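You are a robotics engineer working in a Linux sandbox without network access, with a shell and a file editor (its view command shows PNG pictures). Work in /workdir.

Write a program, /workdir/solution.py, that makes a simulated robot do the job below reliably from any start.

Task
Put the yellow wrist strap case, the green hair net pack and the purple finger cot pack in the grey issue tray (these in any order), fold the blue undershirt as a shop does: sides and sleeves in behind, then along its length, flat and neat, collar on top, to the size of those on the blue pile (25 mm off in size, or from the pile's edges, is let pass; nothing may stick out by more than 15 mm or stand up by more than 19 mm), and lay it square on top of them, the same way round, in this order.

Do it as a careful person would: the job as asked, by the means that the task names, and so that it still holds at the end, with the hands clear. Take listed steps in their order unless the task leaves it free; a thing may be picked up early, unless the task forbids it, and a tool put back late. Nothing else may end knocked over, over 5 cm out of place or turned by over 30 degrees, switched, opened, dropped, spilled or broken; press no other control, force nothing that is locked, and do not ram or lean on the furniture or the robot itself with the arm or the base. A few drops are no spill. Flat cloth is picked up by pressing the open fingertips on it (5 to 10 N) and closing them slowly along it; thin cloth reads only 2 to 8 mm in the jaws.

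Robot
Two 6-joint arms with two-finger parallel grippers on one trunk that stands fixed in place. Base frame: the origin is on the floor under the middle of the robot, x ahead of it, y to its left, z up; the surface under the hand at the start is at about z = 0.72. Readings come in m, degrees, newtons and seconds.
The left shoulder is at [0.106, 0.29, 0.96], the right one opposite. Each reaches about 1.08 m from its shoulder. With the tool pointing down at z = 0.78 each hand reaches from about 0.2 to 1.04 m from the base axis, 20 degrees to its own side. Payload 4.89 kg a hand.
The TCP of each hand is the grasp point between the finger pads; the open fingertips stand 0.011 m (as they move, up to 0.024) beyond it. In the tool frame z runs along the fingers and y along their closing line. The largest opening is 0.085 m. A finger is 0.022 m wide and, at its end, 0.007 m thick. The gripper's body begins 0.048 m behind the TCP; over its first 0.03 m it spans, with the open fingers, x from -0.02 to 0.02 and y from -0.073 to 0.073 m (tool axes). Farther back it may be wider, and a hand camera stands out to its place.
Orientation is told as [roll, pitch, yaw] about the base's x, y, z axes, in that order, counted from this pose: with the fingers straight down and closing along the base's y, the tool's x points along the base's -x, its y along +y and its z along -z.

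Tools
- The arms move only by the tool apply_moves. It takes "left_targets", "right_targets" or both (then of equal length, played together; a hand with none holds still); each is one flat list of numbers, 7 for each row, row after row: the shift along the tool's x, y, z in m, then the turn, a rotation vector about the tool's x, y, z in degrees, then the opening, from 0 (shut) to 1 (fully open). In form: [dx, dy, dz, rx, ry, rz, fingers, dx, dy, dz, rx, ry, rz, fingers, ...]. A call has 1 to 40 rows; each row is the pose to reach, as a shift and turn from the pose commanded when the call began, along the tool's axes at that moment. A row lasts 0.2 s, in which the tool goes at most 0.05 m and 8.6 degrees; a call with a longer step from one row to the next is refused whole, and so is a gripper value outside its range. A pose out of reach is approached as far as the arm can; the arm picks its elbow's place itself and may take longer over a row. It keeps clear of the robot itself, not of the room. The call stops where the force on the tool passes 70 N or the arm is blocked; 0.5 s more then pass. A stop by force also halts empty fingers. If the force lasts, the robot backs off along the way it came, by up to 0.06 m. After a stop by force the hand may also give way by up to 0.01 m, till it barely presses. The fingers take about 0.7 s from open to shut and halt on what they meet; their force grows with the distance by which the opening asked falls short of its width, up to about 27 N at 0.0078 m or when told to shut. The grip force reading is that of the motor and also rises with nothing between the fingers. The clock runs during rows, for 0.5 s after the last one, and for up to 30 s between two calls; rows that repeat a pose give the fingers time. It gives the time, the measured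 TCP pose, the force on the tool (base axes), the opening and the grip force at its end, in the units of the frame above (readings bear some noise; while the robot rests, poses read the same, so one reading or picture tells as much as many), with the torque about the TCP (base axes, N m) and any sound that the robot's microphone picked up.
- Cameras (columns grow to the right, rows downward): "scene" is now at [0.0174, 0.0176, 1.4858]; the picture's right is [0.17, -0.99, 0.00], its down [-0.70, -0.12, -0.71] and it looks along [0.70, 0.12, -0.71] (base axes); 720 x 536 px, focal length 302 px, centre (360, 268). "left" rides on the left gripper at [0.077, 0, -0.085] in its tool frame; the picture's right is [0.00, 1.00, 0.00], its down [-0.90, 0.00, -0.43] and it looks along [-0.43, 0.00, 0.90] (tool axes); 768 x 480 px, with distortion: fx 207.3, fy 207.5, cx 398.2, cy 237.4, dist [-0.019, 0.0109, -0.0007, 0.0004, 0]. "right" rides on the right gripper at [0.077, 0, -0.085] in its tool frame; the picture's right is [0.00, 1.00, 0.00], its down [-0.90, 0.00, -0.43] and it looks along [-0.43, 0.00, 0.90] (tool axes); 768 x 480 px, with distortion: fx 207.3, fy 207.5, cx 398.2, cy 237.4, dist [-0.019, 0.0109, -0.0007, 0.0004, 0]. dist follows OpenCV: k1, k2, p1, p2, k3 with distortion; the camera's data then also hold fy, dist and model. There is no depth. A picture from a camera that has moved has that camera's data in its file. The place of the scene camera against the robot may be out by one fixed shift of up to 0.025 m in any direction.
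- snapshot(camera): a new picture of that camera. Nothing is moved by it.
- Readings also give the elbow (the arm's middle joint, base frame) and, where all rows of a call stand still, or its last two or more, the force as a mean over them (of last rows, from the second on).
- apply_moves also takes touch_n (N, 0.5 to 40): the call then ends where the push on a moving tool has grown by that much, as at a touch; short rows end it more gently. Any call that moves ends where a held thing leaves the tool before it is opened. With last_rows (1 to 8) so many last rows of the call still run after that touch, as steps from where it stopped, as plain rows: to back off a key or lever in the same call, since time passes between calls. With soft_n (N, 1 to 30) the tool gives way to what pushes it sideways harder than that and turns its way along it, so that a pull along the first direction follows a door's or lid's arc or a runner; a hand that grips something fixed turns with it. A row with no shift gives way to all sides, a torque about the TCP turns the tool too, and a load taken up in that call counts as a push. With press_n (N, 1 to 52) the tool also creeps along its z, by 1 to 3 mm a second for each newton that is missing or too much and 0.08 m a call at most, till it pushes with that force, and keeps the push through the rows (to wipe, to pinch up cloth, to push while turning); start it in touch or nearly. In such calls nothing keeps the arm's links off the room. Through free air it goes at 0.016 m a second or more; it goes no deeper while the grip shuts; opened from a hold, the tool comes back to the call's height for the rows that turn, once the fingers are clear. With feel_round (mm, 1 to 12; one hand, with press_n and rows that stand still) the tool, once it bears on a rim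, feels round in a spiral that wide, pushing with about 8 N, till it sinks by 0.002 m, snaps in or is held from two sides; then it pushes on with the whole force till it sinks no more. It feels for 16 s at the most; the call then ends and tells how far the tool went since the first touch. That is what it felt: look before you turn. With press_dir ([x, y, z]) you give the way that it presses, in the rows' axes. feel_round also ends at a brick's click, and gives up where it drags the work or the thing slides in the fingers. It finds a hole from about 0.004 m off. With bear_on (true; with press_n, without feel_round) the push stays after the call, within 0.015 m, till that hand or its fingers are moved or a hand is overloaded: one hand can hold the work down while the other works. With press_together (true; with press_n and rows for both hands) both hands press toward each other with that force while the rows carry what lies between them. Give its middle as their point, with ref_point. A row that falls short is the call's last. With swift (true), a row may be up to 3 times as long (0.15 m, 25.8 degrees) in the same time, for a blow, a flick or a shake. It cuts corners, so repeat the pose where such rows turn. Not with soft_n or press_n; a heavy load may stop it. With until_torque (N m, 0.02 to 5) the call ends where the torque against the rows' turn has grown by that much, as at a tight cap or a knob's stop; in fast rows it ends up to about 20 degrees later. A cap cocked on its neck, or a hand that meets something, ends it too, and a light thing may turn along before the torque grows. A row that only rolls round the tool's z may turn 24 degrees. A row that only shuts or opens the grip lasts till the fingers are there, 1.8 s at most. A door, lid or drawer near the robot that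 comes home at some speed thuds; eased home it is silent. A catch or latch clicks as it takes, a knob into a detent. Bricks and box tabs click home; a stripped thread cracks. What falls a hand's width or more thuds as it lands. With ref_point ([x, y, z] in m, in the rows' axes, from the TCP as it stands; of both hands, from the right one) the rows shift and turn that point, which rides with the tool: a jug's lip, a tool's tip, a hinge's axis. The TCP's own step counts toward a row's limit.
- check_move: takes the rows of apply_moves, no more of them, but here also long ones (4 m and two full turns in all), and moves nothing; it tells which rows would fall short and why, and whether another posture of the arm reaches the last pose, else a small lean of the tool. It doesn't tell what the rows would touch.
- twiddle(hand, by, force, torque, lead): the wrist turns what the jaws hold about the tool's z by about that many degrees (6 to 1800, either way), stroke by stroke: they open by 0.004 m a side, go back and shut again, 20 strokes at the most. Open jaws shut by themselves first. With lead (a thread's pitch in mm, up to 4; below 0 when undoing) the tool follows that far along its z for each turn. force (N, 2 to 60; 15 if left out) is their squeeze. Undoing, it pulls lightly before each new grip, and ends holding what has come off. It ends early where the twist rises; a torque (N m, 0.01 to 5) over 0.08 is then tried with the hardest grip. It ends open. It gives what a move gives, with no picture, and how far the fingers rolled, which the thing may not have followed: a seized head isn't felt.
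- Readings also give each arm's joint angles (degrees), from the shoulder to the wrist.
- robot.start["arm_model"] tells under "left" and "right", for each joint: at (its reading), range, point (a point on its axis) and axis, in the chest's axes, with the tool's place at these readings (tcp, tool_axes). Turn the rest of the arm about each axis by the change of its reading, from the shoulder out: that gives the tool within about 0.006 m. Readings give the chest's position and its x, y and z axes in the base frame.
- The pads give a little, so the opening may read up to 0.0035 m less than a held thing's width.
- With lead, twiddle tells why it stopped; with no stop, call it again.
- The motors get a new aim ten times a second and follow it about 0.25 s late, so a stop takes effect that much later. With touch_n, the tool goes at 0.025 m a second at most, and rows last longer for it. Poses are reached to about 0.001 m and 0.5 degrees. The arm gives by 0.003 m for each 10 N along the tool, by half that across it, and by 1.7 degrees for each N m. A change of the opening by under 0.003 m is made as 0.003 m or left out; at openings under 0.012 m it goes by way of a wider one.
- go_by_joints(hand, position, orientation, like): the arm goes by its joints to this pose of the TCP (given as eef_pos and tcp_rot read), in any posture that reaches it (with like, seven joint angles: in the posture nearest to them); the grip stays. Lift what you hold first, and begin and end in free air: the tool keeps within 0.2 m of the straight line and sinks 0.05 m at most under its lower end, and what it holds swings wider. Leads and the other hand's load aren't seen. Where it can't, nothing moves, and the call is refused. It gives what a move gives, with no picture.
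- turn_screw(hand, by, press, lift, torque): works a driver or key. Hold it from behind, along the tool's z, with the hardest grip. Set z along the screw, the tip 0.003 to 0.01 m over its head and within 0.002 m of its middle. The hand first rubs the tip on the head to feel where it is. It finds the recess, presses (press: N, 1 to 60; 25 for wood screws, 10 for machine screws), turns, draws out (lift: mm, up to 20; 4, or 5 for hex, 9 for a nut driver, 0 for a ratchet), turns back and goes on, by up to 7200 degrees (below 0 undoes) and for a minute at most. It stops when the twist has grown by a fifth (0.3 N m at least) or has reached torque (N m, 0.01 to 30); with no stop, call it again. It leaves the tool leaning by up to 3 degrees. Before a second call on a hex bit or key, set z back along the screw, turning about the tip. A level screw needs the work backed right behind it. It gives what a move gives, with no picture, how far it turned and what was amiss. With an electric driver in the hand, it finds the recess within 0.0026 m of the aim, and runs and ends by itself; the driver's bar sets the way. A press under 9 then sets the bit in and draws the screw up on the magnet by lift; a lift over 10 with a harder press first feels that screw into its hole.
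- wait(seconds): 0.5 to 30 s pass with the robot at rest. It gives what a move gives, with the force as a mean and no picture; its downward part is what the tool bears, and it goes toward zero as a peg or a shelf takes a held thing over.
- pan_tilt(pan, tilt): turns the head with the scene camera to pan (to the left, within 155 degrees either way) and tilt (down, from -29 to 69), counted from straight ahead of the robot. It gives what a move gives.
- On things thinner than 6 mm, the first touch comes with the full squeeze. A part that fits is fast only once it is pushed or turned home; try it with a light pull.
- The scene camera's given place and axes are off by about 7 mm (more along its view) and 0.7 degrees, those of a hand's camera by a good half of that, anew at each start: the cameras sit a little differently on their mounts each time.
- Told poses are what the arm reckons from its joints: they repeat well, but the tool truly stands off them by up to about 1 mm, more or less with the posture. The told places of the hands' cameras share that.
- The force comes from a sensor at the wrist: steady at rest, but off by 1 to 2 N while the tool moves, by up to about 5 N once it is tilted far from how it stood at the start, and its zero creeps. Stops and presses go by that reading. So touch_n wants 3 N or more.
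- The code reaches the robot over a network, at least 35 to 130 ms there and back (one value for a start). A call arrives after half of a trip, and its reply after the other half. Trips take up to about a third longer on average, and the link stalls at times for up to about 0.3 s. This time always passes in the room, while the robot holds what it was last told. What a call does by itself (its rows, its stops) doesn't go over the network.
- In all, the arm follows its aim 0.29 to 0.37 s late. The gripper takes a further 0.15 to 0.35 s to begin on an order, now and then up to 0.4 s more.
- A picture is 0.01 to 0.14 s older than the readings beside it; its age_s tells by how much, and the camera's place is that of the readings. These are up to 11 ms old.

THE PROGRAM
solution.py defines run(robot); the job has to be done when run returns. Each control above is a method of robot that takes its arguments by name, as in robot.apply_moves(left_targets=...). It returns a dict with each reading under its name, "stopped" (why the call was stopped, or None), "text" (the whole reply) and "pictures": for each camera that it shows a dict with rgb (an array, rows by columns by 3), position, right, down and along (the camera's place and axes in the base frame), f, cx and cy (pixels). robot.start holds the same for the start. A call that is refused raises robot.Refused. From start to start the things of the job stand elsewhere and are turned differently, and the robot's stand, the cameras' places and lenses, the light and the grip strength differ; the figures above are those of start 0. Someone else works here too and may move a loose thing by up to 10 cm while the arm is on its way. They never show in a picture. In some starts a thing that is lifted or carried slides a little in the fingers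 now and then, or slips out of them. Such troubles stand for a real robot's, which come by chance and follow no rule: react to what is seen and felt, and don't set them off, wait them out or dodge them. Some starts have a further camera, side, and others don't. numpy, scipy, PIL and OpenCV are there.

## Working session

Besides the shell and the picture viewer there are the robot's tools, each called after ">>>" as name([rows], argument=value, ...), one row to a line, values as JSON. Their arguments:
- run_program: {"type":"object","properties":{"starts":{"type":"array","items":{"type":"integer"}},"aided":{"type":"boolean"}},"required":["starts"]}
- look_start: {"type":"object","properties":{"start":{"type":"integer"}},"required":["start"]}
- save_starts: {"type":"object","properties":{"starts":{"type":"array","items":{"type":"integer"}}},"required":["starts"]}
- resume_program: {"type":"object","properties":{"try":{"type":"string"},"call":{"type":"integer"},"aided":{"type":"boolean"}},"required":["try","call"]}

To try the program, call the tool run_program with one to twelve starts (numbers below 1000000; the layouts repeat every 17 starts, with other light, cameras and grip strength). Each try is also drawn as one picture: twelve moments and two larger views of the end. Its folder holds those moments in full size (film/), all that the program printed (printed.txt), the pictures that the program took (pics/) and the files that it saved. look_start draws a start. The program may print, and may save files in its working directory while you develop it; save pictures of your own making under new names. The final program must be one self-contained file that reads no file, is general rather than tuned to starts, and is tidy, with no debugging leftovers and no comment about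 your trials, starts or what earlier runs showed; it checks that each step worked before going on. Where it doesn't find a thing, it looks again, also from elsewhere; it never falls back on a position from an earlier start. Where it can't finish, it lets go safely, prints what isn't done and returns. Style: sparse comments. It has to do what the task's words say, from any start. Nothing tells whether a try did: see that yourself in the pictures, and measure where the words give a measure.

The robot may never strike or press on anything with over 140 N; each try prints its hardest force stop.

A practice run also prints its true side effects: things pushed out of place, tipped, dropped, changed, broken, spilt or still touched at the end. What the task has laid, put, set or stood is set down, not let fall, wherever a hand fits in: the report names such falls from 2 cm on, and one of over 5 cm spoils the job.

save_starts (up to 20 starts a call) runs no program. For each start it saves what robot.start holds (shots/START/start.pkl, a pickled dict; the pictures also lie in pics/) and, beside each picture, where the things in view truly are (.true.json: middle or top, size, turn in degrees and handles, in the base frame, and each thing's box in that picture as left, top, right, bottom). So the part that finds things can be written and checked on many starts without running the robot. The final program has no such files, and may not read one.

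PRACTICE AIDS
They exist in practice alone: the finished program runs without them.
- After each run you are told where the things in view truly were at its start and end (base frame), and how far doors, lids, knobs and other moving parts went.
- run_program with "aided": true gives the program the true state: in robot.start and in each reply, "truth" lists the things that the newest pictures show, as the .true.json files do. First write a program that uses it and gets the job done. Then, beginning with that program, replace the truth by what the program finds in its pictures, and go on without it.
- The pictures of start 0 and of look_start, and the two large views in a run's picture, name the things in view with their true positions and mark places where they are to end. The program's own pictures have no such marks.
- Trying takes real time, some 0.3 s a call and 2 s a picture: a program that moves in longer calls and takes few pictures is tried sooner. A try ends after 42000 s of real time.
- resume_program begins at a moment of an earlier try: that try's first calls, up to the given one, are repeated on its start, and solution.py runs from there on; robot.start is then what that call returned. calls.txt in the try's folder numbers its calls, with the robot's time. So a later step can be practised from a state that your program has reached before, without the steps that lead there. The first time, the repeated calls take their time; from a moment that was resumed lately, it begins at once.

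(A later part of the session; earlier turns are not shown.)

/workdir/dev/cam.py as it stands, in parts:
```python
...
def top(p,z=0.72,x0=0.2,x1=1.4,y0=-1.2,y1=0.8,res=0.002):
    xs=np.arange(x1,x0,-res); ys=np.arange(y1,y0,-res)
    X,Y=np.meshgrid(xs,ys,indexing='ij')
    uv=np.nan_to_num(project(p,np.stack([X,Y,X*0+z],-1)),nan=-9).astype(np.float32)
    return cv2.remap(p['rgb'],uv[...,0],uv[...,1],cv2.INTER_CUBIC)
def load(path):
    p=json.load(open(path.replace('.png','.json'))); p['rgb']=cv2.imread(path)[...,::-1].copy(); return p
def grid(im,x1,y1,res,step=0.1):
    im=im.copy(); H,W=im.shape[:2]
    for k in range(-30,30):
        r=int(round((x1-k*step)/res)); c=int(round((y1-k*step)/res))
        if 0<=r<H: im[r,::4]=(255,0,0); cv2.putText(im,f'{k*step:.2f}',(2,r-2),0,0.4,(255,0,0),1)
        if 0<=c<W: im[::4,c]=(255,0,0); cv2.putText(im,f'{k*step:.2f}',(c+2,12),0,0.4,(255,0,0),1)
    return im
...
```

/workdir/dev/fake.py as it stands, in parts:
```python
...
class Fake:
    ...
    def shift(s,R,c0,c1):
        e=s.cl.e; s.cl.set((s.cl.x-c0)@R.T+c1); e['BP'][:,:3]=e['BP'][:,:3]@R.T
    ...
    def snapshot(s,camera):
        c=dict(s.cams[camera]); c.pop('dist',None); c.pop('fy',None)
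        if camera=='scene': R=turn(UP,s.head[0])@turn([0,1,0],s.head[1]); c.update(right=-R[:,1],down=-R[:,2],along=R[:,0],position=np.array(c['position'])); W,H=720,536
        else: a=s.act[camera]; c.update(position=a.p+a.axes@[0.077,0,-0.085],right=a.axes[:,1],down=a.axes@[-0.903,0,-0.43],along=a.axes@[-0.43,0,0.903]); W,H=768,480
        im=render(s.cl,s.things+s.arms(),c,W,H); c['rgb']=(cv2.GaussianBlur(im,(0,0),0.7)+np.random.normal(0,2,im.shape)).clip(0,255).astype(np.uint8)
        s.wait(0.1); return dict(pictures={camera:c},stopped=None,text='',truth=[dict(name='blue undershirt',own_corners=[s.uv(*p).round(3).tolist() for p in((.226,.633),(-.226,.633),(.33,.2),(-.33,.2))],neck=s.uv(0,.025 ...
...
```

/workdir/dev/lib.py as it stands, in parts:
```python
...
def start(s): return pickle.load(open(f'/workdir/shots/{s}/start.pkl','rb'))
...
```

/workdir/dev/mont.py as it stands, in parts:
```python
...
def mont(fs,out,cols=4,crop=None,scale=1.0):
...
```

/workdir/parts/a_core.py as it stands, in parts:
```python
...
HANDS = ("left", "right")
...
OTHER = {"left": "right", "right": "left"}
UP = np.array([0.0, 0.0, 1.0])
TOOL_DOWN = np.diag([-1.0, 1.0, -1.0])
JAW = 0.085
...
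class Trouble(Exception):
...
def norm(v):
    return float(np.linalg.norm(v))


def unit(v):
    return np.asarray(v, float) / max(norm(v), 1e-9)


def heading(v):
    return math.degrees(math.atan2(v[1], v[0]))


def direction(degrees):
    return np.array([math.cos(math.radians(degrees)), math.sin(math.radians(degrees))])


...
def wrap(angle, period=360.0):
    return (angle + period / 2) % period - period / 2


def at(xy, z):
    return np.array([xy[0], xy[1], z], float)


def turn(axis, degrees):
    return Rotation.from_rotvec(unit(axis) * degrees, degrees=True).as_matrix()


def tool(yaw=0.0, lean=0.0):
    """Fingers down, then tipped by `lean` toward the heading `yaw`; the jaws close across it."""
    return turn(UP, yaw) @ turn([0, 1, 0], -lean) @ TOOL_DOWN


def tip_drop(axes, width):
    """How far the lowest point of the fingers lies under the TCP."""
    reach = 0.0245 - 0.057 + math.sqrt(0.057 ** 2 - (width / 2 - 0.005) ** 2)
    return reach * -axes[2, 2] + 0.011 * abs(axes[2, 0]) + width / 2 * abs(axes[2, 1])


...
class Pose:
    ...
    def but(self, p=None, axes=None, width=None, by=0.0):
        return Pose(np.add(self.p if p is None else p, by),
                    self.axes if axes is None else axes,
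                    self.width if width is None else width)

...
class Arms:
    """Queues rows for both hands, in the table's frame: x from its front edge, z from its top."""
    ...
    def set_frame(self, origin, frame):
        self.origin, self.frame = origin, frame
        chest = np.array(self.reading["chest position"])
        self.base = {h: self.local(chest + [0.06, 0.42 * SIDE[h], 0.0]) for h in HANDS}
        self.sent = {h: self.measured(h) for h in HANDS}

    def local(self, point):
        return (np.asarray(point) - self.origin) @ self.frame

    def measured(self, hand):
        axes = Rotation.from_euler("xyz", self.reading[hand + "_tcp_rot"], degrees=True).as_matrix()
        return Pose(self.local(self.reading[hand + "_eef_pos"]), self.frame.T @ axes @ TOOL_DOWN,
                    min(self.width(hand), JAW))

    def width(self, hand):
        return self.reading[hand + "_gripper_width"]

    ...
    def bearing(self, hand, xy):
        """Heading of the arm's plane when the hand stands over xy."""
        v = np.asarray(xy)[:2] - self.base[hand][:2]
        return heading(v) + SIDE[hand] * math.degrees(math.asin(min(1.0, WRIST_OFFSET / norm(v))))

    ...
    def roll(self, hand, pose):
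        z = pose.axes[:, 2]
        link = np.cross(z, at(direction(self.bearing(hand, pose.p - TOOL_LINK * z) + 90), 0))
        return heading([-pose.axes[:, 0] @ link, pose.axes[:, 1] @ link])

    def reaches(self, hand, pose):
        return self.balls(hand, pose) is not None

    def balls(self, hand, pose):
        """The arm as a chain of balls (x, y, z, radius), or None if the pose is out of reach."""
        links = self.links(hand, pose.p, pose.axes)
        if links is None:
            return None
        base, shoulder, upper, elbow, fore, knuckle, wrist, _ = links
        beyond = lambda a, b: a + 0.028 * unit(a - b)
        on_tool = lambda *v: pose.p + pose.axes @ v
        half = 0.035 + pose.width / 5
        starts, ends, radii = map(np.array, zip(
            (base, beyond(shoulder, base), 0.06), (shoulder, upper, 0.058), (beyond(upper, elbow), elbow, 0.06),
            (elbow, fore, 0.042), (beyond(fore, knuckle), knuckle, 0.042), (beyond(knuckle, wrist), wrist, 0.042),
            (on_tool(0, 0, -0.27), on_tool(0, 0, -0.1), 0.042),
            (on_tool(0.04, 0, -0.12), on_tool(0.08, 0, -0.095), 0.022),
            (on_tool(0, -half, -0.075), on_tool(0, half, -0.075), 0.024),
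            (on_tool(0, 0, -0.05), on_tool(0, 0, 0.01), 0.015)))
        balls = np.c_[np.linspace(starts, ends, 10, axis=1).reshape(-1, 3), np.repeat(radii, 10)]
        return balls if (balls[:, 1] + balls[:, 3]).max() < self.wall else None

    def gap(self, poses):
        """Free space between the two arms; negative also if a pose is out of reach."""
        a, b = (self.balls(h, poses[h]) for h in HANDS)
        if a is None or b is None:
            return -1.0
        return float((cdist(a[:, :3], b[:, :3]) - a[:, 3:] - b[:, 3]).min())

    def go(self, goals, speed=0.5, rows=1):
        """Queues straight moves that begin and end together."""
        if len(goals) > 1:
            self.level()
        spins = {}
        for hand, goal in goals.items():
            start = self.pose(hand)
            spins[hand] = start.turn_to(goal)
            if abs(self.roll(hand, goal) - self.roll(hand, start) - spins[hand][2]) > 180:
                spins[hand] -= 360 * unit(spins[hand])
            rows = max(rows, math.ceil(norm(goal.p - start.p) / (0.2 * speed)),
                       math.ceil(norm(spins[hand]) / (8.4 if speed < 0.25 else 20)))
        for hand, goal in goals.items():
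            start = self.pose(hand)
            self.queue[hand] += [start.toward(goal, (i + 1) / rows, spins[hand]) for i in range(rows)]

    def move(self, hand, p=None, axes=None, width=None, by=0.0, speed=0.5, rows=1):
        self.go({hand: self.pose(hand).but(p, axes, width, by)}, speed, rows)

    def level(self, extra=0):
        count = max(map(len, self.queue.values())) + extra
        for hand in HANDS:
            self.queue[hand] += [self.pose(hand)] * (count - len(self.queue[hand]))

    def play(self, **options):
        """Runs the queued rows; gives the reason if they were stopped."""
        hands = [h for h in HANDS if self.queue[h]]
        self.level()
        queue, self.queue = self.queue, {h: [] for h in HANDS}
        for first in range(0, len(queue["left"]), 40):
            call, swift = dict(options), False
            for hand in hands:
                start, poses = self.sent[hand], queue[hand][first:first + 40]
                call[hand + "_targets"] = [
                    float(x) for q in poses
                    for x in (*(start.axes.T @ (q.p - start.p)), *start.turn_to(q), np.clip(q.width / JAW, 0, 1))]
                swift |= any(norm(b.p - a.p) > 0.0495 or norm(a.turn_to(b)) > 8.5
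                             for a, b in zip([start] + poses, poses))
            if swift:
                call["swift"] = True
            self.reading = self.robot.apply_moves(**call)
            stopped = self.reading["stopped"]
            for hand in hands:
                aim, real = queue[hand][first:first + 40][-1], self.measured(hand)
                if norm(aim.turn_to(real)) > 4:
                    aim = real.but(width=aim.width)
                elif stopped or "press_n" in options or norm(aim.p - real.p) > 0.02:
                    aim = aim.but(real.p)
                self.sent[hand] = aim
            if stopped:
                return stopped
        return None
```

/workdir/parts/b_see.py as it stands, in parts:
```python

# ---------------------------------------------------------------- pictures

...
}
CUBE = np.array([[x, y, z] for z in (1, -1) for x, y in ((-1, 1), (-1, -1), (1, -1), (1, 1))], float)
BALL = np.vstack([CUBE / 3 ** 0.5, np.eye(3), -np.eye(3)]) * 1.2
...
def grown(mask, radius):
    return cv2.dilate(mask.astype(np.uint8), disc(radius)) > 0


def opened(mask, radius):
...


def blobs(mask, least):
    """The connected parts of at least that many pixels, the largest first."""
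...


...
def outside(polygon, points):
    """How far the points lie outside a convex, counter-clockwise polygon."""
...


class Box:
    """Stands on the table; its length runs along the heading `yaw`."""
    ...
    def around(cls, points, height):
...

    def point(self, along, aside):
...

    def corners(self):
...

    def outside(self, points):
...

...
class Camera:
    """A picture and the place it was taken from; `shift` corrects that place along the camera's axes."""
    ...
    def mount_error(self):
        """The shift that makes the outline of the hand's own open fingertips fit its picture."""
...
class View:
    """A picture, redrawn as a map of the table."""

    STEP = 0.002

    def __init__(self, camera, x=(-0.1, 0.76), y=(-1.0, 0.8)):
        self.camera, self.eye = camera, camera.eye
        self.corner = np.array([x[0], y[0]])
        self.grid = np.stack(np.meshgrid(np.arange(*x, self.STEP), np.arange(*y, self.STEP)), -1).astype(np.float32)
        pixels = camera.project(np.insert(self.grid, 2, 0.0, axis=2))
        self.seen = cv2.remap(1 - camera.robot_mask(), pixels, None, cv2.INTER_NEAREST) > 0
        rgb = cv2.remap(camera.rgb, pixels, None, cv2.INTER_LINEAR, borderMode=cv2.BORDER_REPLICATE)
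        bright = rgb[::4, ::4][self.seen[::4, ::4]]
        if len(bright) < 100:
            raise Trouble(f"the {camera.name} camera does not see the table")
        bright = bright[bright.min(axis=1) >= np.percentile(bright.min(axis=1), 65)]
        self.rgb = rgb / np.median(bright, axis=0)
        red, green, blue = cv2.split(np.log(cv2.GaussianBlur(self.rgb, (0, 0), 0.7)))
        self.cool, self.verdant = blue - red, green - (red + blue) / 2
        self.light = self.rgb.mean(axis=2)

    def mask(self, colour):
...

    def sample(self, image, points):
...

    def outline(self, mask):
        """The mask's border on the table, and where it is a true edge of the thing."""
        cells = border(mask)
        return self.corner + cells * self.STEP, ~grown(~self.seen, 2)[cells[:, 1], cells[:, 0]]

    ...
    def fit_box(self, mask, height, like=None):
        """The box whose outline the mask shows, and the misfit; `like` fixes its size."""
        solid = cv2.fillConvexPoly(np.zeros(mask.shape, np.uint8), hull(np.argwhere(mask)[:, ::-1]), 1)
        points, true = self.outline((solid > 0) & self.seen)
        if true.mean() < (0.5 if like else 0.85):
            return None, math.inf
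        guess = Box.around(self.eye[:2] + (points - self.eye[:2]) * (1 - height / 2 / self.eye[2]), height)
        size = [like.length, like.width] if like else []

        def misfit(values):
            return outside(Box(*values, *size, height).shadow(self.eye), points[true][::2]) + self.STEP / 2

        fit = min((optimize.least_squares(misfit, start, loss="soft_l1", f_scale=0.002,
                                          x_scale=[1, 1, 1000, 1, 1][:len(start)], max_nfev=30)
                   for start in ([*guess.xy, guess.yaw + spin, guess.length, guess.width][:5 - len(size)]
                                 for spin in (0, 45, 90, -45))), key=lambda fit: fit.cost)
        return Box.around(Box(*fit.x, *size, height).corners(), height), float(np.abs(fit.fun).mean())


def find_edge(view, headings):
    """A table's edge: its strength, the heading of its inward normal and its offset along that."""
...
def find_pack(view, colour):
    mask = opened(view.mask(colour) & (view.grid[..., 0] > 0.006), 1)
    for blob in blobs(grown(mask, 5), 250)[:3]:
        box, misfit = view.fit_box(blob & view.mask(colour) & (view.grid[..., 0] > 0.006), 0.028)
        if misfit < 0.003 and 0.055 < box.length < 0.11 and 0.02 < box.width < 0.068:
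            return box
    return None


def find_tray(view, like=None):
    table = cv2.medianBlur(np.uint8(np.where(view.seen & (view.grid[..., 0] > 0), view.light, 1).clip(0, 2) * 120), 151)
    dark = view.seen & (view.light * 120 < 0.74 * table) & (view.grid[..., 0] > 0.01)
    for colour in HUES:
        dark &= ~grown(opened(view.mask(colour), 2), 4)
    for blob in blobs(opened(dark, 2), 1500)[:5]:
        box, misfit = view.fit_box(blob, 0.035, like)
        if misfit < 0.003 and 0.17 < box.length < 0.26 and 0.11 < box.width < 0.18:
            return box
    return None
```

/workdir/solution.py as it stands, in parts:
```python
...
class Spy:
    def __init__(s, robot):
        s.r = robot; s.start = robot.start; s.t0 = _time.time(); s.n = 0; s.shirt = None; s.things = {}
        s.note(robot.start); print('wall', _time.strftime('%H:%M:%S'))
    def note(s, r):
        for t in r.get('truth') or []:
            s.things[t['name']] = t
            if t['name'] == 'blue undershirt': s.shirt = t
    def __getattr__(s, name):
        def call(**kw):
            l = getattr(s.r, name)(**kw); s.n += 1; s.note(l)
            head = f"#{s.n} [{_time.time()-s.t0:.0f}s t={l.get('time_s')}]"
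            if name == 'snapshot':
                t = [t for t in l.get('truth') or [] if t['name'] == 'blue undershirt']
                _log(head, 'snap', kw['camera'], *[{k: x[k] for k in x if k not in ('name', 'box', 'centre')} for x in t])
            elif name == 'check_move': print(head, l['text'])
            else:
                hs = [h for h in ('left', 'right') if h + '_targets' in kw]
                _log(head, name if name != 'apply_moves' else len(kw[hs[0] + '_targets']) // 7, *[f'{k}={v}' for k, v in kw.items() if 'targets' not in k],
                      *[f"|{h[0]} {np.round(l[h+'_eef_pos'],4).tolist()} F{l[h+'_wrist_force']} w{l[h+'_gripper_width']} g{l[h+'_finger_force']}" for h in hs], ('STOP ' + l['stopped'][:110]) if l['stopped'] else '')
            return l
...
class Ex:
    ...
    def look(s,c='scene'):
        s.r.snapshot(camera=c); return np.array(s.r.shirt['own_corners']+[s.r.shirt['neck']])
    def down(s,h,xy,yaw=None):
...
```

```bash
cd /workdir && python - <<'E'
s=open('parts/b_see.py').read()
s=s.replace('''    STEP = 0.002

    def __init__(self, camera, x=(-0.1, 0.76), y=(-1.0, 0.8)):
        self.camera, self.eye = camera, camera.eye
''','''    def __init__(self, camera, x=(-0.1, 0.76), y=(-1.0, 0.8), step=0.002):
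        self.camera, self.eye, self.step = camera, camera.eye, step
''').replace('np.arange(*x, self.STEP), np.arange(*y, self.STEP)','np.arange(*x, step), np.arange(*y, step)').replace('self.STEP','self.step')
s=s.replace('''    mask = opened(view.mask(colour) & (view.grid[..., 0] > 0.006), 1)
    for blob in blobs(grown(mask, 5), 250)[:3]:
        box, misfit = view.fit_box(blob & view.mask(colour) & (view.grid[..., 0] > 0.006), 0.028)
        if misfit < 0.003 and 0.055 < box.length < 0.11 and 0.02 < box.width < 0.068:
''','''    mask = view.mask(colour) & (view.grid[..., 0] > (0.007 if colour == "green" else -0.05))
    for blob in blobs(grown(mask, 2), 0.0008 / view.step ** 2)[:3]:
        box, misfit = view.fit_box(blob & mask, PACK_HEIGHT)
        if misfit < 0.003 and 0.055 < box.length < 0.11 and 0.018 < box.width < 0.068:
''').replace('0.035, like','TRAY_HEIGHT, like').replace('CUBE = np','PACKS = ("yellow", "green", "purple")\nPACK_HEIGHT, TRAY_HEIGHT = 0.028, 0.035\nCUBE = np')
s+='''

def find_pile(view, height):
    """The pile's top shirt, headed toward its collar."""
    fits = [view.fit_box(grown(blob, 4) & view.mask("blue"), height)
            for blob in blobs(opened(ndimage.binary_fill_holes(view.mask("blue")), 8), 10000)]
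    box, misfit = min(fits + [(None, math.inf)], key=lambda fit: fit[1])
    if misfit > 0.004:
        return None
    rough = np.abs(ndimage.gaussian_laplace(view.light, 1.5))
    patch = np.mgrid[0.012:0.06:0.002, -0.06:0.06:0.002].reshape(2, -1).T
    ends = np.array([[box.point(end * (box.length / 2 - a), b) for a, b in patch] for end in (1, -1)])
    marks = view.sample(rough, view.behind(ends, height)).mean(axis=1)
    box.yaw = wrap(box.yaw + 180 * marks.argmax())
    return box
'''
s=s.replace('''    def outline(self, mask):''','''    def behind(self, xy, height):
        """Where on the map a point at that height shows."""
        return self.eye[:2] + (xy - self.eye[:2]) / (1 - height / self.eye[2])

    def before(self, xy, height):
        return self.eye[:2] + (xy - self.eye[:2]) * (1 - height / self.eye[2])

    def outline(self, mask):''').replace("Box.around(self.eye[:2] + (points - self.eye[:2]) * (1 - height / 2 / self.eye[2]), height)","Box.around(self.before(points, height / 2), height)")
open('parts/b_see.py','w').write(s)
s=open('parts/a_core.py').read()
s=s.replace('''    def level(self, extra=0):''','''    def clearance(self):
        """The least gap between the arms over the queued rows."""
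        return min((self.gap({h: (self.queue[h][row:] + [self.pose(h)])[0] for h in HANDS})
                    for row in range(max(map(len, self.queue.values())))), default=1.0)

    def travel(self, goals, speed=0.6):
        """Queues a way through free air on which the arms keep apart."""
        self.level()
        before, best = self.queue, (-math.inf, None)
        singly = [{h: goal} for h, goal in goals.items()]
        upright = {}
        for hand, goal in goals.items():
            middle = (self.pose(hand).p + goal.p) / 2
            out = (middle - self.base[hand])[:2]
            middle = at(self.base[hand][:2] + unit(out) * np.clip(norm(out), 0.5, 0.75), max(middle[2], 0.2))
            upright[hand] = Pose(middle, tool(self.bearing(hand, middle)), goal.width)
        for way in ([goals], singly, singly[::-1], [upright, goals], [upright] + singly, [upright] + singly[::-1]):
            self.queue = {h: list(rows) for h, rows in before.items()}
            for leg in way:
                self.go(leg, speed)
                self.level()
            best = max(best, (self.clearance(), self.queue), key=lambda b: b[0])
            if best[0] > 0.03:
                break
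        self.queue = best[1]

    def level(self, extra=0):''')
s=s.replace('''        self.level()
        queue, self.queue = self.queue, {h: [] for h in HANDS}
''','''        self.level()
        clearance, queue, self.queue = self.clearance(), self.queue, {h: [] for h in HANDS}
        if clearance < 0.01:
            raise Trouble("a move is out of reach or brings the arms too close together")
''')
open('parts/a_core.py','w').write(s)
E
cat > parts/d_bench.py <<'E'


# ---------------------------------------------------------------- the bench

class Bench:
    """Finds the table, the tray and the pile, and points the cameras."""

    def __init__(self, robot):
        self.robot, self.arms = robot, Arms(robot)
        self.shift = {h: Camera(self.arms, h, robot.start["pictures"][h]).mount_error() for h in HANDS}
        self.left_end = self.tray = self.pile = None

    def look(self, name, **window):
        picture = self.robot.snapshot(camera=name)["pictures"][name]
        return View(Camera(self.arms, name, picture, self.shift.get(name, np.zeros(3))), **window)

    def vantage(self, hand, xy, height=0.44):
        """A pose from which the hand's camera has xy in the part of its picture that is free of fingers."""
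        arms = self.arms
        for lean in (10, -5, 20, 30, 40, 50):
            for yaw in (0, arms.bearing(hand, xy)):
                axes = tool(yaw, lean)
                eye = at(xy - direction(yaw) * height * math.tan(math.radians(lean + 10)), height)
                pose = Pose(eye - axes @ [0.077, 0, -0.085], axes, JAW)
                if arms.gap({hand: pose, OTHER[hand]: arms.pose(OTHER[hand])}) > 0.04:
                    return pose
        raise Trouble(f"the {hand} camera cannot be brought to look at {np.round(xy, 2)}")

    def look_at(self, hand, xy, height=0.44, **window):
        self.arms.travel({hand: self.vantage(hand, np.array(xy), height)})
        self.arms.level(1)
        self.arms.play()
        return self.look(hand, **window)

    def resting(self, hand):
        base = self.arms.base[hand][:2]
        way = np.array([0.1, self.left_end - (0.2 if hand == "left" else 1.15)]) - base
        xy = base + unit(way) * np.clip(norm(way), 0.45, 0.55)
        return Pose(at(xy, 0.33), tool(heading(way), 10), JAW)

    def find_table(self):
        arms = self.arms
        for name in ("right", "left", "scene"):
            view = self.look(name, x=(-0.1, 1.1), y=(-0.9, 0.7))
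            strength, angle, depth = find_edge(view, np.arange(-70, 70, 0.5))
            if strength > 12:
                break
        else:
            raise Trouble("the table's edge is not to be seen")
        arms.set_frame(arms.origin + at(direction(angle) * depth, 0), turn(UP, angle))
        for name in ("right", "scene", "left"):
            strength, _, offset = find_edge(self.look(name, x=(0.0, 0.6), y=(0.2, 0.9)), [-90])
            if strength > 3.5:
                self.left_end, arms.wall = -offset, 0.01 - offset
                return
        raise Trouble("the table's left end is not to be seen")

    def find_pile(self):
        arms = self.arms
        for xy in ([0.3, self.left_end - 1.0], [0.4, self.left_end - 1.1], [0.35, self.left_end - 0.8]):
            pile = find_pile(self.look_at("right", xy, 0.55), 0.05)
            if pile:
                break
        else:
            raise Trouble("the pile is not to be seen")
        axes = tool(arms.bearing("right", pile.xy))
        arms.travel({"right": Pose(at(pile.point(-0.05, 0), 0.12), axes, 0.03)})
        arms.play()
        arms.move("right", by=-0.09 * UP, speed=0.2)
        arms.play(touch_n=3)
        height = arms.measured("right").p[2] - tip_drop(axes, 0.03)
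        arms.move("right", by=0.06 * UP)
        for eye_height in (0.44, 0.55):
            self.pile = find_pile(self.look_at("right", pile.xy + [0.06, 0], eye_height), height)
            if self.pile:
                return
        raise Trouble("the pile cannot be measured")


# ---------------------------------------------------------------- packs

class Packs:
    """Puts the three packs in the tray."""

    def __init__(self, bench):
        self.bench, self.arms = bench, bench.arms
        self.area = np.array([0.28, bench.left_end - 0.27])
        self.hand = min(HANDS, key=lambda h: norm(self.area - self.arms.base[h][:2]))
        self.found = {}

    def take_stock(self):
        """Finds the tray and the packs; gives those that are not in it."""
        bench, tray, self.found = self.bench, None, {}
        for offset, height in (([0, 0], 0.46), ([0.15, 0], 0.36), ([-0.1, 0], 0.33), ([0.05, -0.15], 0.4)):
            view = bench.look_at(self.hand, self.area + offset, height, y=(bench.left_end - 0.8, bench.left_end + 0.02))
            tray = tray or find_tray(view)
            self.found = {colour: self.found.get(colour) or find_pack(view, colour) for colour in PACKS}
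            if tray and all(self.found.values()):
                bench.tray = tray
                return [colour for colour, pack in self.found.items() if tray.outside(pack.corners()).max() > 0.004]
        missing = [colour + " pack" for colour in PACKS if not self.found[colour]] + ["tray"] * (not tray)
        raise Trouble("not to be seen: " + ", ".join(missing))

    def stow(self):
        self.arms.travel({OTHER[self.hand]: self.bench.resting(OTHER[self.hand])})
        for _ in range(9):
            loose = self.take_stock()
            if not loose:
                self.arms.travel({h: self.bench.resting(h) for h in HANDS})
                return
            tray = self.bench.tray
            self.bench.tray = find_tray(self.bench.look_at(self.hand, tray.xy, 0.3, y=tray.xy[1] + SPAN * 0.25)) or tray
            self.carry(max(loose, key=lambda colour: min(self.room(colour))))
        raise Trouble("the packs do not stay in the tray")

    def room(self, colour):
        """Free space for a finger on either side of a pack."""
        pack = self.found[colour]
        others = [box for name, box in self.found.items() if name != colour]
        sides = [np.array([pack.point(a, side * pack.width / 2) for a in (-0.015, 0.015)]) for side in (1, -1)]
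        return [min(np.abs(box.outside(side)).min() for box in others + [self.bench.tray]) for side in sides]

    def slot(self, colour, tray):
        """Two packs lie side by side in the tray's near half, the widest one behind them."""
        far = np.sign(direction(tray.yaw) @ (tray.xy - self.arms.base[self.hand][:2]))
        along, aside = {"yellow": (0.047, 0.0), "green": (-0.049, 0.0262), "purple": (-0.049, -0.0312)}[colour]
        return tray.point(far * along, far * aside)

    @staticmethod
    def hold(xy, yaw, lean, width):
        axes = tool(yaw, lean)
        return Pose(at(xy, 0.019) - 0.012 * axes[:, 2], axes, width)

    def plan(self, colour):
        """The grip's yaw at the pack and at the tray, and its lean."""
        arms, hand, pack, tray = self.arms, self.hand, self.found[colour], self.bench.tray
        for lean in (0, 12, 22, -25, -35, -45):
            options = []
            for pick in (pack.yaw, pack.yaw + 180):
                for place in (tray.yaw, tray.yaw + 180):
                    poses = [self.hold(pack.xy, pick, lean, JAW), self.hold(self.slot(colour, tray), place, lean, JAW)]
                    rolls = [arms.roll(hand, pose) for pose in poses]
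                    if all(arms.reaches(hand, pose.but(by=UP * z)) for pose in poses for z in (-0.01, 0.1)):
                        options.append((abs(rolls[0] - rolls[1]) + abs(rolls[0]) / 2, pick, place, lean))
            if options:
                return min(options)[1:]
        raise Trouble(f"the {colour} pack or its place in the tray is out of reach")

    def pick(self, colour):
        arms, hand = self.arms, self.hand
        for _ in range(3):
            pack, (yaw, place, lean) = self.found[colour], self.plan(colour)
            pose = self.hold(pack.xy, yaw, lean, JAW)
            arms.travel({hand: pose.but(by=-0.085 * pose.axes[:, 2])})
            arms.level(1)
            arms.play()
            view = self.bench.look(hand, x=pack.xy[0] + SPAN * 0.17, y=pack.xy[1] + SPAN * 0.17, step=0.001)
            seen = find_pack(view, colour)
            if not seen:
                return None
            self.found[colour] = seen
            if norm(seen.xy - pack.xy) < 0.015 and abs(wrap(seen.yaw - yaw, 180)) < 12:
                break
        else:
            return None
        opening = min(JAW, seen.width + 2 * np.clip(min(self.room(colour)) - 0.014, 0.005, 0.012))
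        pose = self.hold(seen.xy, yaw + wrap(seen.yaw - yaw, 180), lean, opening)
        arms.go({hand: pose.but(by=0.028 * UP)}, 0.2, rows=3)
        arms.play()
        arms.go({hand: pose}, 0.2)
        if not arms.play(touch_n=6):
            arms.move(hand, width=seen.width - 0.008)
            arms.move(hand, rows=1)
            arms.play()
            if self.holding():
                return place, lean
        self.let_go(opening)
        return None

    def holding(self):
        return self.arms.width(self.hand) > self.arms.pose(self.hand).width + 0.0015

    def let_go(self, opening):
        self.arms.move(self.hand, width=opening)
        self.arms.move(self.hand, rows=1)
        self.arms.move(self.hand, by=0.06 * UP, speed=0.15)
        self.arms.play()

    def carry(self, colour):
        arms, hand, bench = self.arms, self.hand, self.bench
        grip = self.pick(colour)
        if not grip:
            return
        (place, lean), tray, thickness = grip, bench.tray, arms.width(hand)
        pose = self.hold(self.slot(colour, tray), place, lean, arms.pose(hand).width)
        arms.move(hand, by=0.045 * UP, speed=0.15)
        arms.move(hand, rows=1)
        arms.go({hand: pose.but(by=0.045 * UP)}, 0.24)
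        arms.play()
        if self.holding():
            arms.go({hand: pose.but(by=-0.002 * UP)}, 0.2)
            arms.play(touch_n=3)
        self.let_go(thickness + 0.007)
E
sed -i 's/^TOOL_DOWN = /SPAN = np.array([-1.0, 1.0])\nTOOL_DOWN = /' parts/a_core.py
cat > mk.sh <<'E'
cat parts/?_*.py parts/dbg.py dev/$1.py > solution.py
E
cat > parts/dbg.py <<'E'


import time as _time, pickle as _pickle, traceback as _tb
def _log(*a): print(*a, file=open('log.txt', 'a'))
class Spy:
    def __init__(s, robot):
        s.r = robot; s.start = robot.start; s.t0 = _time.time(); s.n = 0; s.shirt = None; s.things = {}; s.bench = None; s.Refused = robot.Refused; s.k = 0
        s.note(robot.start); print('wall', _time.strftime('%H:%M:%S'))
    def note(s, r):
        for t in r.get('truth') or []:
            s.things[t['name']] = t
            if t['name'] == 'blue undershirt': s.shirt = t
    def keys(s): return s.bench.arms.local(s.shirt['own_corners'] + [s.shirt['neck']])
    def state(s):
        b = s.bench; a = b.arms; bx = lambda q: q and [*map(float, q.xy), float(q.yaw), float(q.length), float(q.width), float(q.height)]
        return dict(origin=a.origin.tolist(), frame=a.frame.tolist(), left_end=b.left_end and float(b.left_end), tray=bx(b.tray), pile=bx(b.pile), shift={h: v.tolist() for h, v in b.shift.items()})
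    def __getattr__(s, name):
        def call(**kw):
            l = getattr(s.r, name)(**kw); s.note(l); a = s.bench.arms; s.n += name != 'snapshot'
            head = f"#{s.n} [{_time.time()-s.t0:.0f}s t={l.get('time_s')}]"
            if name == 'snapshot':
                s.k += 1; p = dict(l['pictures'][kw['camera']]); cv2.imwrite(f'v{s.k:03d}.png', np.array(p.pop('rgb'))[..., ::-1])
                _pickle.dump(dict(pic=p, name=kw['camera'], reading={k: v for k, v in a.reading.items() if k != 'pictures'}, truth=l.get('truth'), **s.state()), open(f'v{s.k:03d}.pkl', 'wb'))
                t = [t for t in l.get('truth') or [] if t['name'] == 'blue undershirt']
                _log(f'  snap v{s.k:03d}', kw['camera'], *([np.round(s.keys(), 3).tolist(), 'top', t[0]['top_z']] if t else []))
            else:
                hs = [h for h in HANDS if h + '_targets' in kw]
                _log(head, name if name != 'apply_moves' else len(kw[hs[0] + '_targets']) // 7, *[f'{k}={v}' for k, v in kw.items() if 'targets' not in k and k != 'swift'],
                      *[f"|{h[0]} {np.round(a.local(l[h+'_eef_pos']),3).tolist()} F{np.round(l[h+'_wrist_force'] @ a.frame, 1).tolist()} w{l[h+'_gripper_width']}".replace(', ', ',') for h in hs], ('STOP ' + l['stopped'][10:70]) if l['stopped'] else '')
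            return l
        return call
def restore(b, robot, d):
    b.robot, b.arms = robot, Arms(robot); a = b.arms; a.set_frame(np.array(d['origin']), np.array(d['frame'])); b.left_end = d['left_end']; a.wall = (d['left_end'] or 9) + 0.01
    b.shift = {h: np.array(v) for h, v in d['shift'].items()}; b.tray, b.pile = [d[k] and Box(*d[k]) for k in ('tray', 'pile')]
    for h in HANDS:
        if a.width(h) < 0.02 and a.reading[h + '_finger_force'] > 2: a.sent[h].width = 0.0
    return b
def begin(robot, state=None):
    r = Spy(robot); r.bench = restore(Bench.__new__(Bench), r, state) if state else Bench(r); return r.bench
def logged(f):
    def run(robot):
        try: f(robot)
        except Exception: _log(_tb.format_exc()); print(_tb.format_exc()[-600:])
    return run
E
cat > dev/f1.py <<'E'

@logged
def run(robot):
    b=begin(robot); b.find_table(); b.find_pile(); print(b.robot.state()['pile'], b.arms.origin); Packs(b).stow(); b.arms.play(); b.look_at('right',[0.25,b.left_end-0.65])
E
sh mk.sh f1
```

```text
(no output)
```

>>> run_program(starts=[0,7], aided=true)

```text
start 0: the program ran to its end; ended at 1 s after 2 calls; force stops 0; side effects: none; picture: runs/013_start0/film.png
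truly, at the start (base frame, m): yellow wrist strap case middle [0.855, 0.353, 0.733], turned -100.0 degrees; tray top [1.048, 0.251, 0.724], turned -70.0 degrees; green hair net pack middle [0.752, 0.376, 0.735], turned -115.0 degrees; purple finger cot pack middle [0.655, 0.399, 0.735], turned -97.0 degrees; blue undershirt middle [0.743, -0.088, 0.759], its own corners (two of the hem, then the upper outer ends) [[0.633, -0.015, 0.722], [0.703, -0.058, 0.722], [0.714, -0.151, 0.721], [0.696, 0.049, 0.721]], the middle of its top edge [0.858, -0.127, 0.722], 14% lying open
truly, at the end (base frame, m): yellow wrist strap case middle [0.855, 0.353, 0.733], turned -100.0 degrees; tray top [1.048, 0.251, 0.724], turned -70.0 degrees; green hair net pack middle [0.752, 0.376, 0.735], turned -115.0 degrees; purple finger cot pack middle [0.655, 0.399, 0.735], turned -97.0 degrees; blue undershirt middle [0.743, -0.088, 0.759], its own corners (two of the hem, then the upper outer ends) [[0.633, -0.015, 0.722], [0.703, -0.058, 0.722], [0.714, -0.151, 0.721], [0.696, 0.049, 0.721]], the middle of its top edge [0.858, -0.127, 0.722], 14% lying open
wall 10:27:51
                                   ~~~~~~~~~~~^^
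  File "solution.py", line 576, in find_pile
    pile = find_pile(self.look_at("right", xy, 0.55), 0.05)
                     ~~~~~~~~~~~~^^^^^^^^^^^^^^^^^^^
  File "solution.py", line 545, in look_at
    self.arms.travel({hand: self.vantage(hand, np.array(xy), height)})
                            ~~~~~~~~~~~~^^^^^^^^^^^^^^^^^^^^^^^^^^^^
  File "solution.py", line 542, in vantage
    raise Trouble(f"the {hand} camera cannot be brought to look at {np.round(xy, 2)}")
<run_path>.Trouble: the right camera cannot be brought to look at [ 0.3  -0.44]

start 7: the program ran to its end; ended at 1 s after 2 calls; force stops 0; side effects: none; picture: runs/013_start7/film.png
truly, at the start (base frame, m): yellow wrist strap case middle [0.718, 0.284, 0.733], turned -87.0 degrees; tray top [0.879, 0.271, 0.724], turned -91.0 degrees; green hair net pack middle [0.648, 0.294, 0.735], turned -87.0 degrees; purple finger cot pack middle [0.656, 0.42, 0.735], turned -103.0 degrees; blue undershirt middle [0.732, -0.147, 0.759], its own corners (two of the hem, then the upper outer ends) [[0.628, -0.066, 0.722], [0.695, -0.114, 0.722], [0.698, -0.208, 0.721], [0.696, -0.007, 0.721]], the middle of its top edge [0.844, -0.195, 0.722], 14% lying open
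truly, at the end (base frame, m): yellow wrist strap case middle [0.718, 0.284, 0.733], turned -87.0 degrees; tray top [0.879, 0.271, 0.724], turned -91.0 degrees; green hair net pack middle [0.648, 0.294, 0.735], turned -87.0 degrees; purple finger cot pack middle [0.656, 0.42, 0.735], turned -103.0 degrees; blue undershirt middle [0.732, -0.147, 0.759], its own corners (two of the hem, then the upper outer ends) [[0.628, -0.066, 0.722], [0.695, -0.114, 0.722], [0.698, -0.208, 0.721], [0.696, -0.007, 0.721]], the middle of its top edge [0.844, -0.195, 0.722], 14% lying open
wall 10:27:51
                                   ~~~~~~~~~~~^^
  File "solution.py", line 576, in find_pile
    pile = find_pile(self.look_at("right", xy, 0.55), 0.05)
                     ~~~~~~~~~~~~^^^^^^^^^^^^^^^^^^^
  File "solution.py", line 545, in look_at
    self.arms.travel({hand: self.vantage(hand, np.array(xy), height)})
                            ~~~~~~~~~~~~^^^^^^^^^^^^^^^^^^^^^^^^^^^^
  File "solution.py", line 542, in vantage
    raise Trouble(f"the {hand} camera cannot be brought to look at {np.round(xy, 2)}")
<run_path>.Trouble: the right camera cannot be brought to look at [ 0.3  -0.44]
```

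```bash
cd /workdir/dev && python -c "
from cam import *; from mont import mont
ims=[]
for s,c in ((7,'left'),(8,'left'),(16,'left'),(7,'right')):
    p=load(f'../shots/{s}/pics/000_{c}.png'); b=(0,0.8,0.2,1.0,0.002); im=top(p,0,*b); im=(255*(im/255)**0.6).astype(np.uint8); ims.append(grid(im,b[1],b[3],b[4])[...,::-1]); print(p['position'])
mont(ims,'../v/a.png',4)"
```

```text
[0.4296, 0.4241, 1.0826]
[0.3936, 0.444, 1.1037]
[0.4861, 0.5516, 1.1683]
[0.4757, -0.0887, 1.1176]
```

View /workdir/v/a.png

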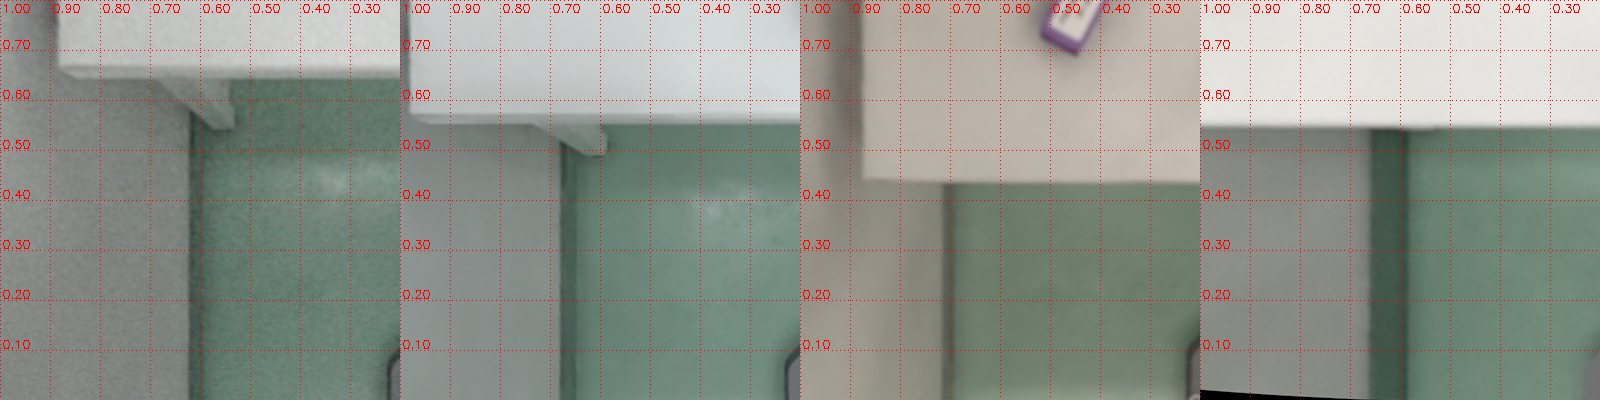

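```bash
cd /workdir && python - <<'E'
s=open('parts/a_core.py').read()
s=s.replace('''        return self.balls(hand, pose) is not None
''','''        balls = self.balls(hand, pose)
        return balls is not None and self.wall_gap(balls) > 0.02

    def wall_gap(self, balls):
        generous = 0.02 * (np.arange(len(balls)) < 50)
        return self.wall - (balls[:, 1] + balls[:, 3] - generous).max()
''')
s=s.replace('''        balls = np.c_[np.linspace(starts, ends, 10, axis=1).reshape(-1, 3), np.repeat(radii, 10)]
        return balls if (balls[:, 1] + balls[:, 3]).max() < self.wall else None
''','''        return np.c_[np.linspace(starts, ends, 10, axis=1).reshape(-1, 3), np.repeat(radii, 10)]
''')
s=s.replace('''        return float((cdist(a[:, :3], b[:, :3]) - a[:, 3:] - b[:, 3]).min())''','''        return min((cdist(a[:, :3], b[:, :3]) - a[:, 3:] - b[:, 3]).min(), self.wall_gap(a), self.wall_gap(b))''').replace("Free space between the two arms; negative","Free space between the arms and to the wall; negative")
s=s.replace("        if clearance < 0.01:","        if clearance < min(0.01, self.gap(self.sent) - 0.002):")
s=s.replace("            if best[0] > 0.03:","            if best[0] > min(0.03, self.gap(self.sent), self.gap({h: self.pose(h) for h in HANDS})) - 0.002:")
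open('parts/a_core.py','w').write(s)
E
sed -i 's/0.01 - offset/0.04 - offset/; s/arms.pose(OTHER\[hand\])}) > 0.04/arms.pose(OTHER[hand])}) > 0.03/' parts/d_bench.py
python - <<'E'
s=open('/workdir/parts/d_bench.py').read()
s=s.replace('''        arms = self.arms
        for xy in ([0.3''','''        arms = self.arms
        arms.travel({"left": self.resting("left")})
        for xy in ([0.3''').replace('(0.2 if hand == "left" else 1.15)','(0.25 if hand == "left" else 1.15)')
open('/workdir/parts/d_bench.py','w').write(s)
E
sh mk.sh f1
```

```text
(no output)
```

>>> run_program(starts=[0,7], aided=true)

```text
start 0: the program ran to its end; ended at 89 s after 63 calls; force stops 0; side effects: none; picture: runs/014_start0/film.png
truly, at the start (base frame, m): yellow wrist strap case middle [0.855, 0.353, 0.733], turned -100.0 degrees; tray top [1.048, 0.251, 0.724], turned -70.0 degrees; green hair net pack middle [0.752, 0.376, 0.735], turned -115.0 degrees; purple finger cot pack middle [0.655, 0.399, 0.735], turned -97.0 degrees; blue undershirt middle [0.743, -0.088, 0.759], its own corners (two of the hem, then the upper outer ends) [[0.633, -0.015, 0.722], [0.703, -0.058, 0.722], [0.714, -0.151, 0.721], [0.696, 0.049, 0.721]], the middle of its top edge [0.858, -0.127, 0.722], 14% lying open
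truly, at the end (base frame, m): yellow wrist strap case middle [1.091, 0.273, 0.737], turned -161.0 degrees; tray top [1.047, 0.253, 0.724], turned -70.0 degrees; green hair net pack middle [0.991, 0.265, 0.739], turned -161.0 degrees; purple finger cot pack middle [1.012, 0.211, 0.739], turned -161.0 degrees; blue undershirt middle [0.743, -0.088, 0.759], its own corners (two of the hem, then the upper outer ends) [[0.633, -0.015, 0.722], [0.703, -0.058, 0.722], [0.714, -0.151, 0.721], [0.696, 0.049, 0.721]], the middle of its top edge [0.858, -0.127, 0.722], 14% lying open
wall 10:28:36
[0.32277923583984375, -0.512246826171875, -18.192916870117188, 0.34242294311523436, 0.2712762451171875, 0.05858404861360725] [0.55547885 0.00484759 0.72      ]

start 7: the program ran to its end; ended at 78 s after 53 calls; force stops 0; side effects: green hair net pack was let fall 3 cm into its place; picture: runs/014_start7/film.png
truly, at the start (base frame, m): yellow wrist strap case middle [0.718, 0.284, 0.733], turned -87.0 degrees; tray top [0.879, 0.271, 0.724], turned -91.0 degrees; green hair net pack middle [0.648, 0.294, 0.735], turned -87.0 degrees; purple finger cot pack middle [0.656, 0.42, 0.735], turned -103.0 degrees; blue undershirt middle [0.732, -0.147, 0.759], its own corners (two of the hem, then the upper outer ends) [[0.628, -0.066, 0.722], [0.695, -0.114, 0.722], [0.698, -0.208, 0.721], [0.696, -0.007, 0.721]], the middle of its top edge [0.844, -0.195, 0.722], 14% lying open
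truly, at the end (base frame, m): yellow wrist strap case middle [0.926, 0.273, 0.737], turned -2.0 degrees; tray top [0.879, 0.271, 0.724], turned -91.0 degrees; green hair net pack middle [0.82, 0.301, 0.739], turned -2.0 degrees; purple finger cot pack middle [0.825, 0.243, 0.739], turned 179.0 degrees; blue undershirt middle [0.732, -0.147, 0.759], its own corners (two of the hem, then the upper outer ends) [[0.628, -0.066, 0.722], [0.695, -0.114, 0.722], [0.698, -0.208, 0.721], [0.696, -0.007, 0.721]], the middle of its top edge [0.844, -0.195, 0.722], 14% lying open; grey issue tray middle [0.879, 0.271, 0.737], turned -91.0 degrees
wall 10:28:36
[0.23705877685546875, -0.46428564453125, 0.7101260423660278, 0.338916259765625, 0.2708637390136719, 0.05688404861360721] [0.5075 0.     0.72  ]
```

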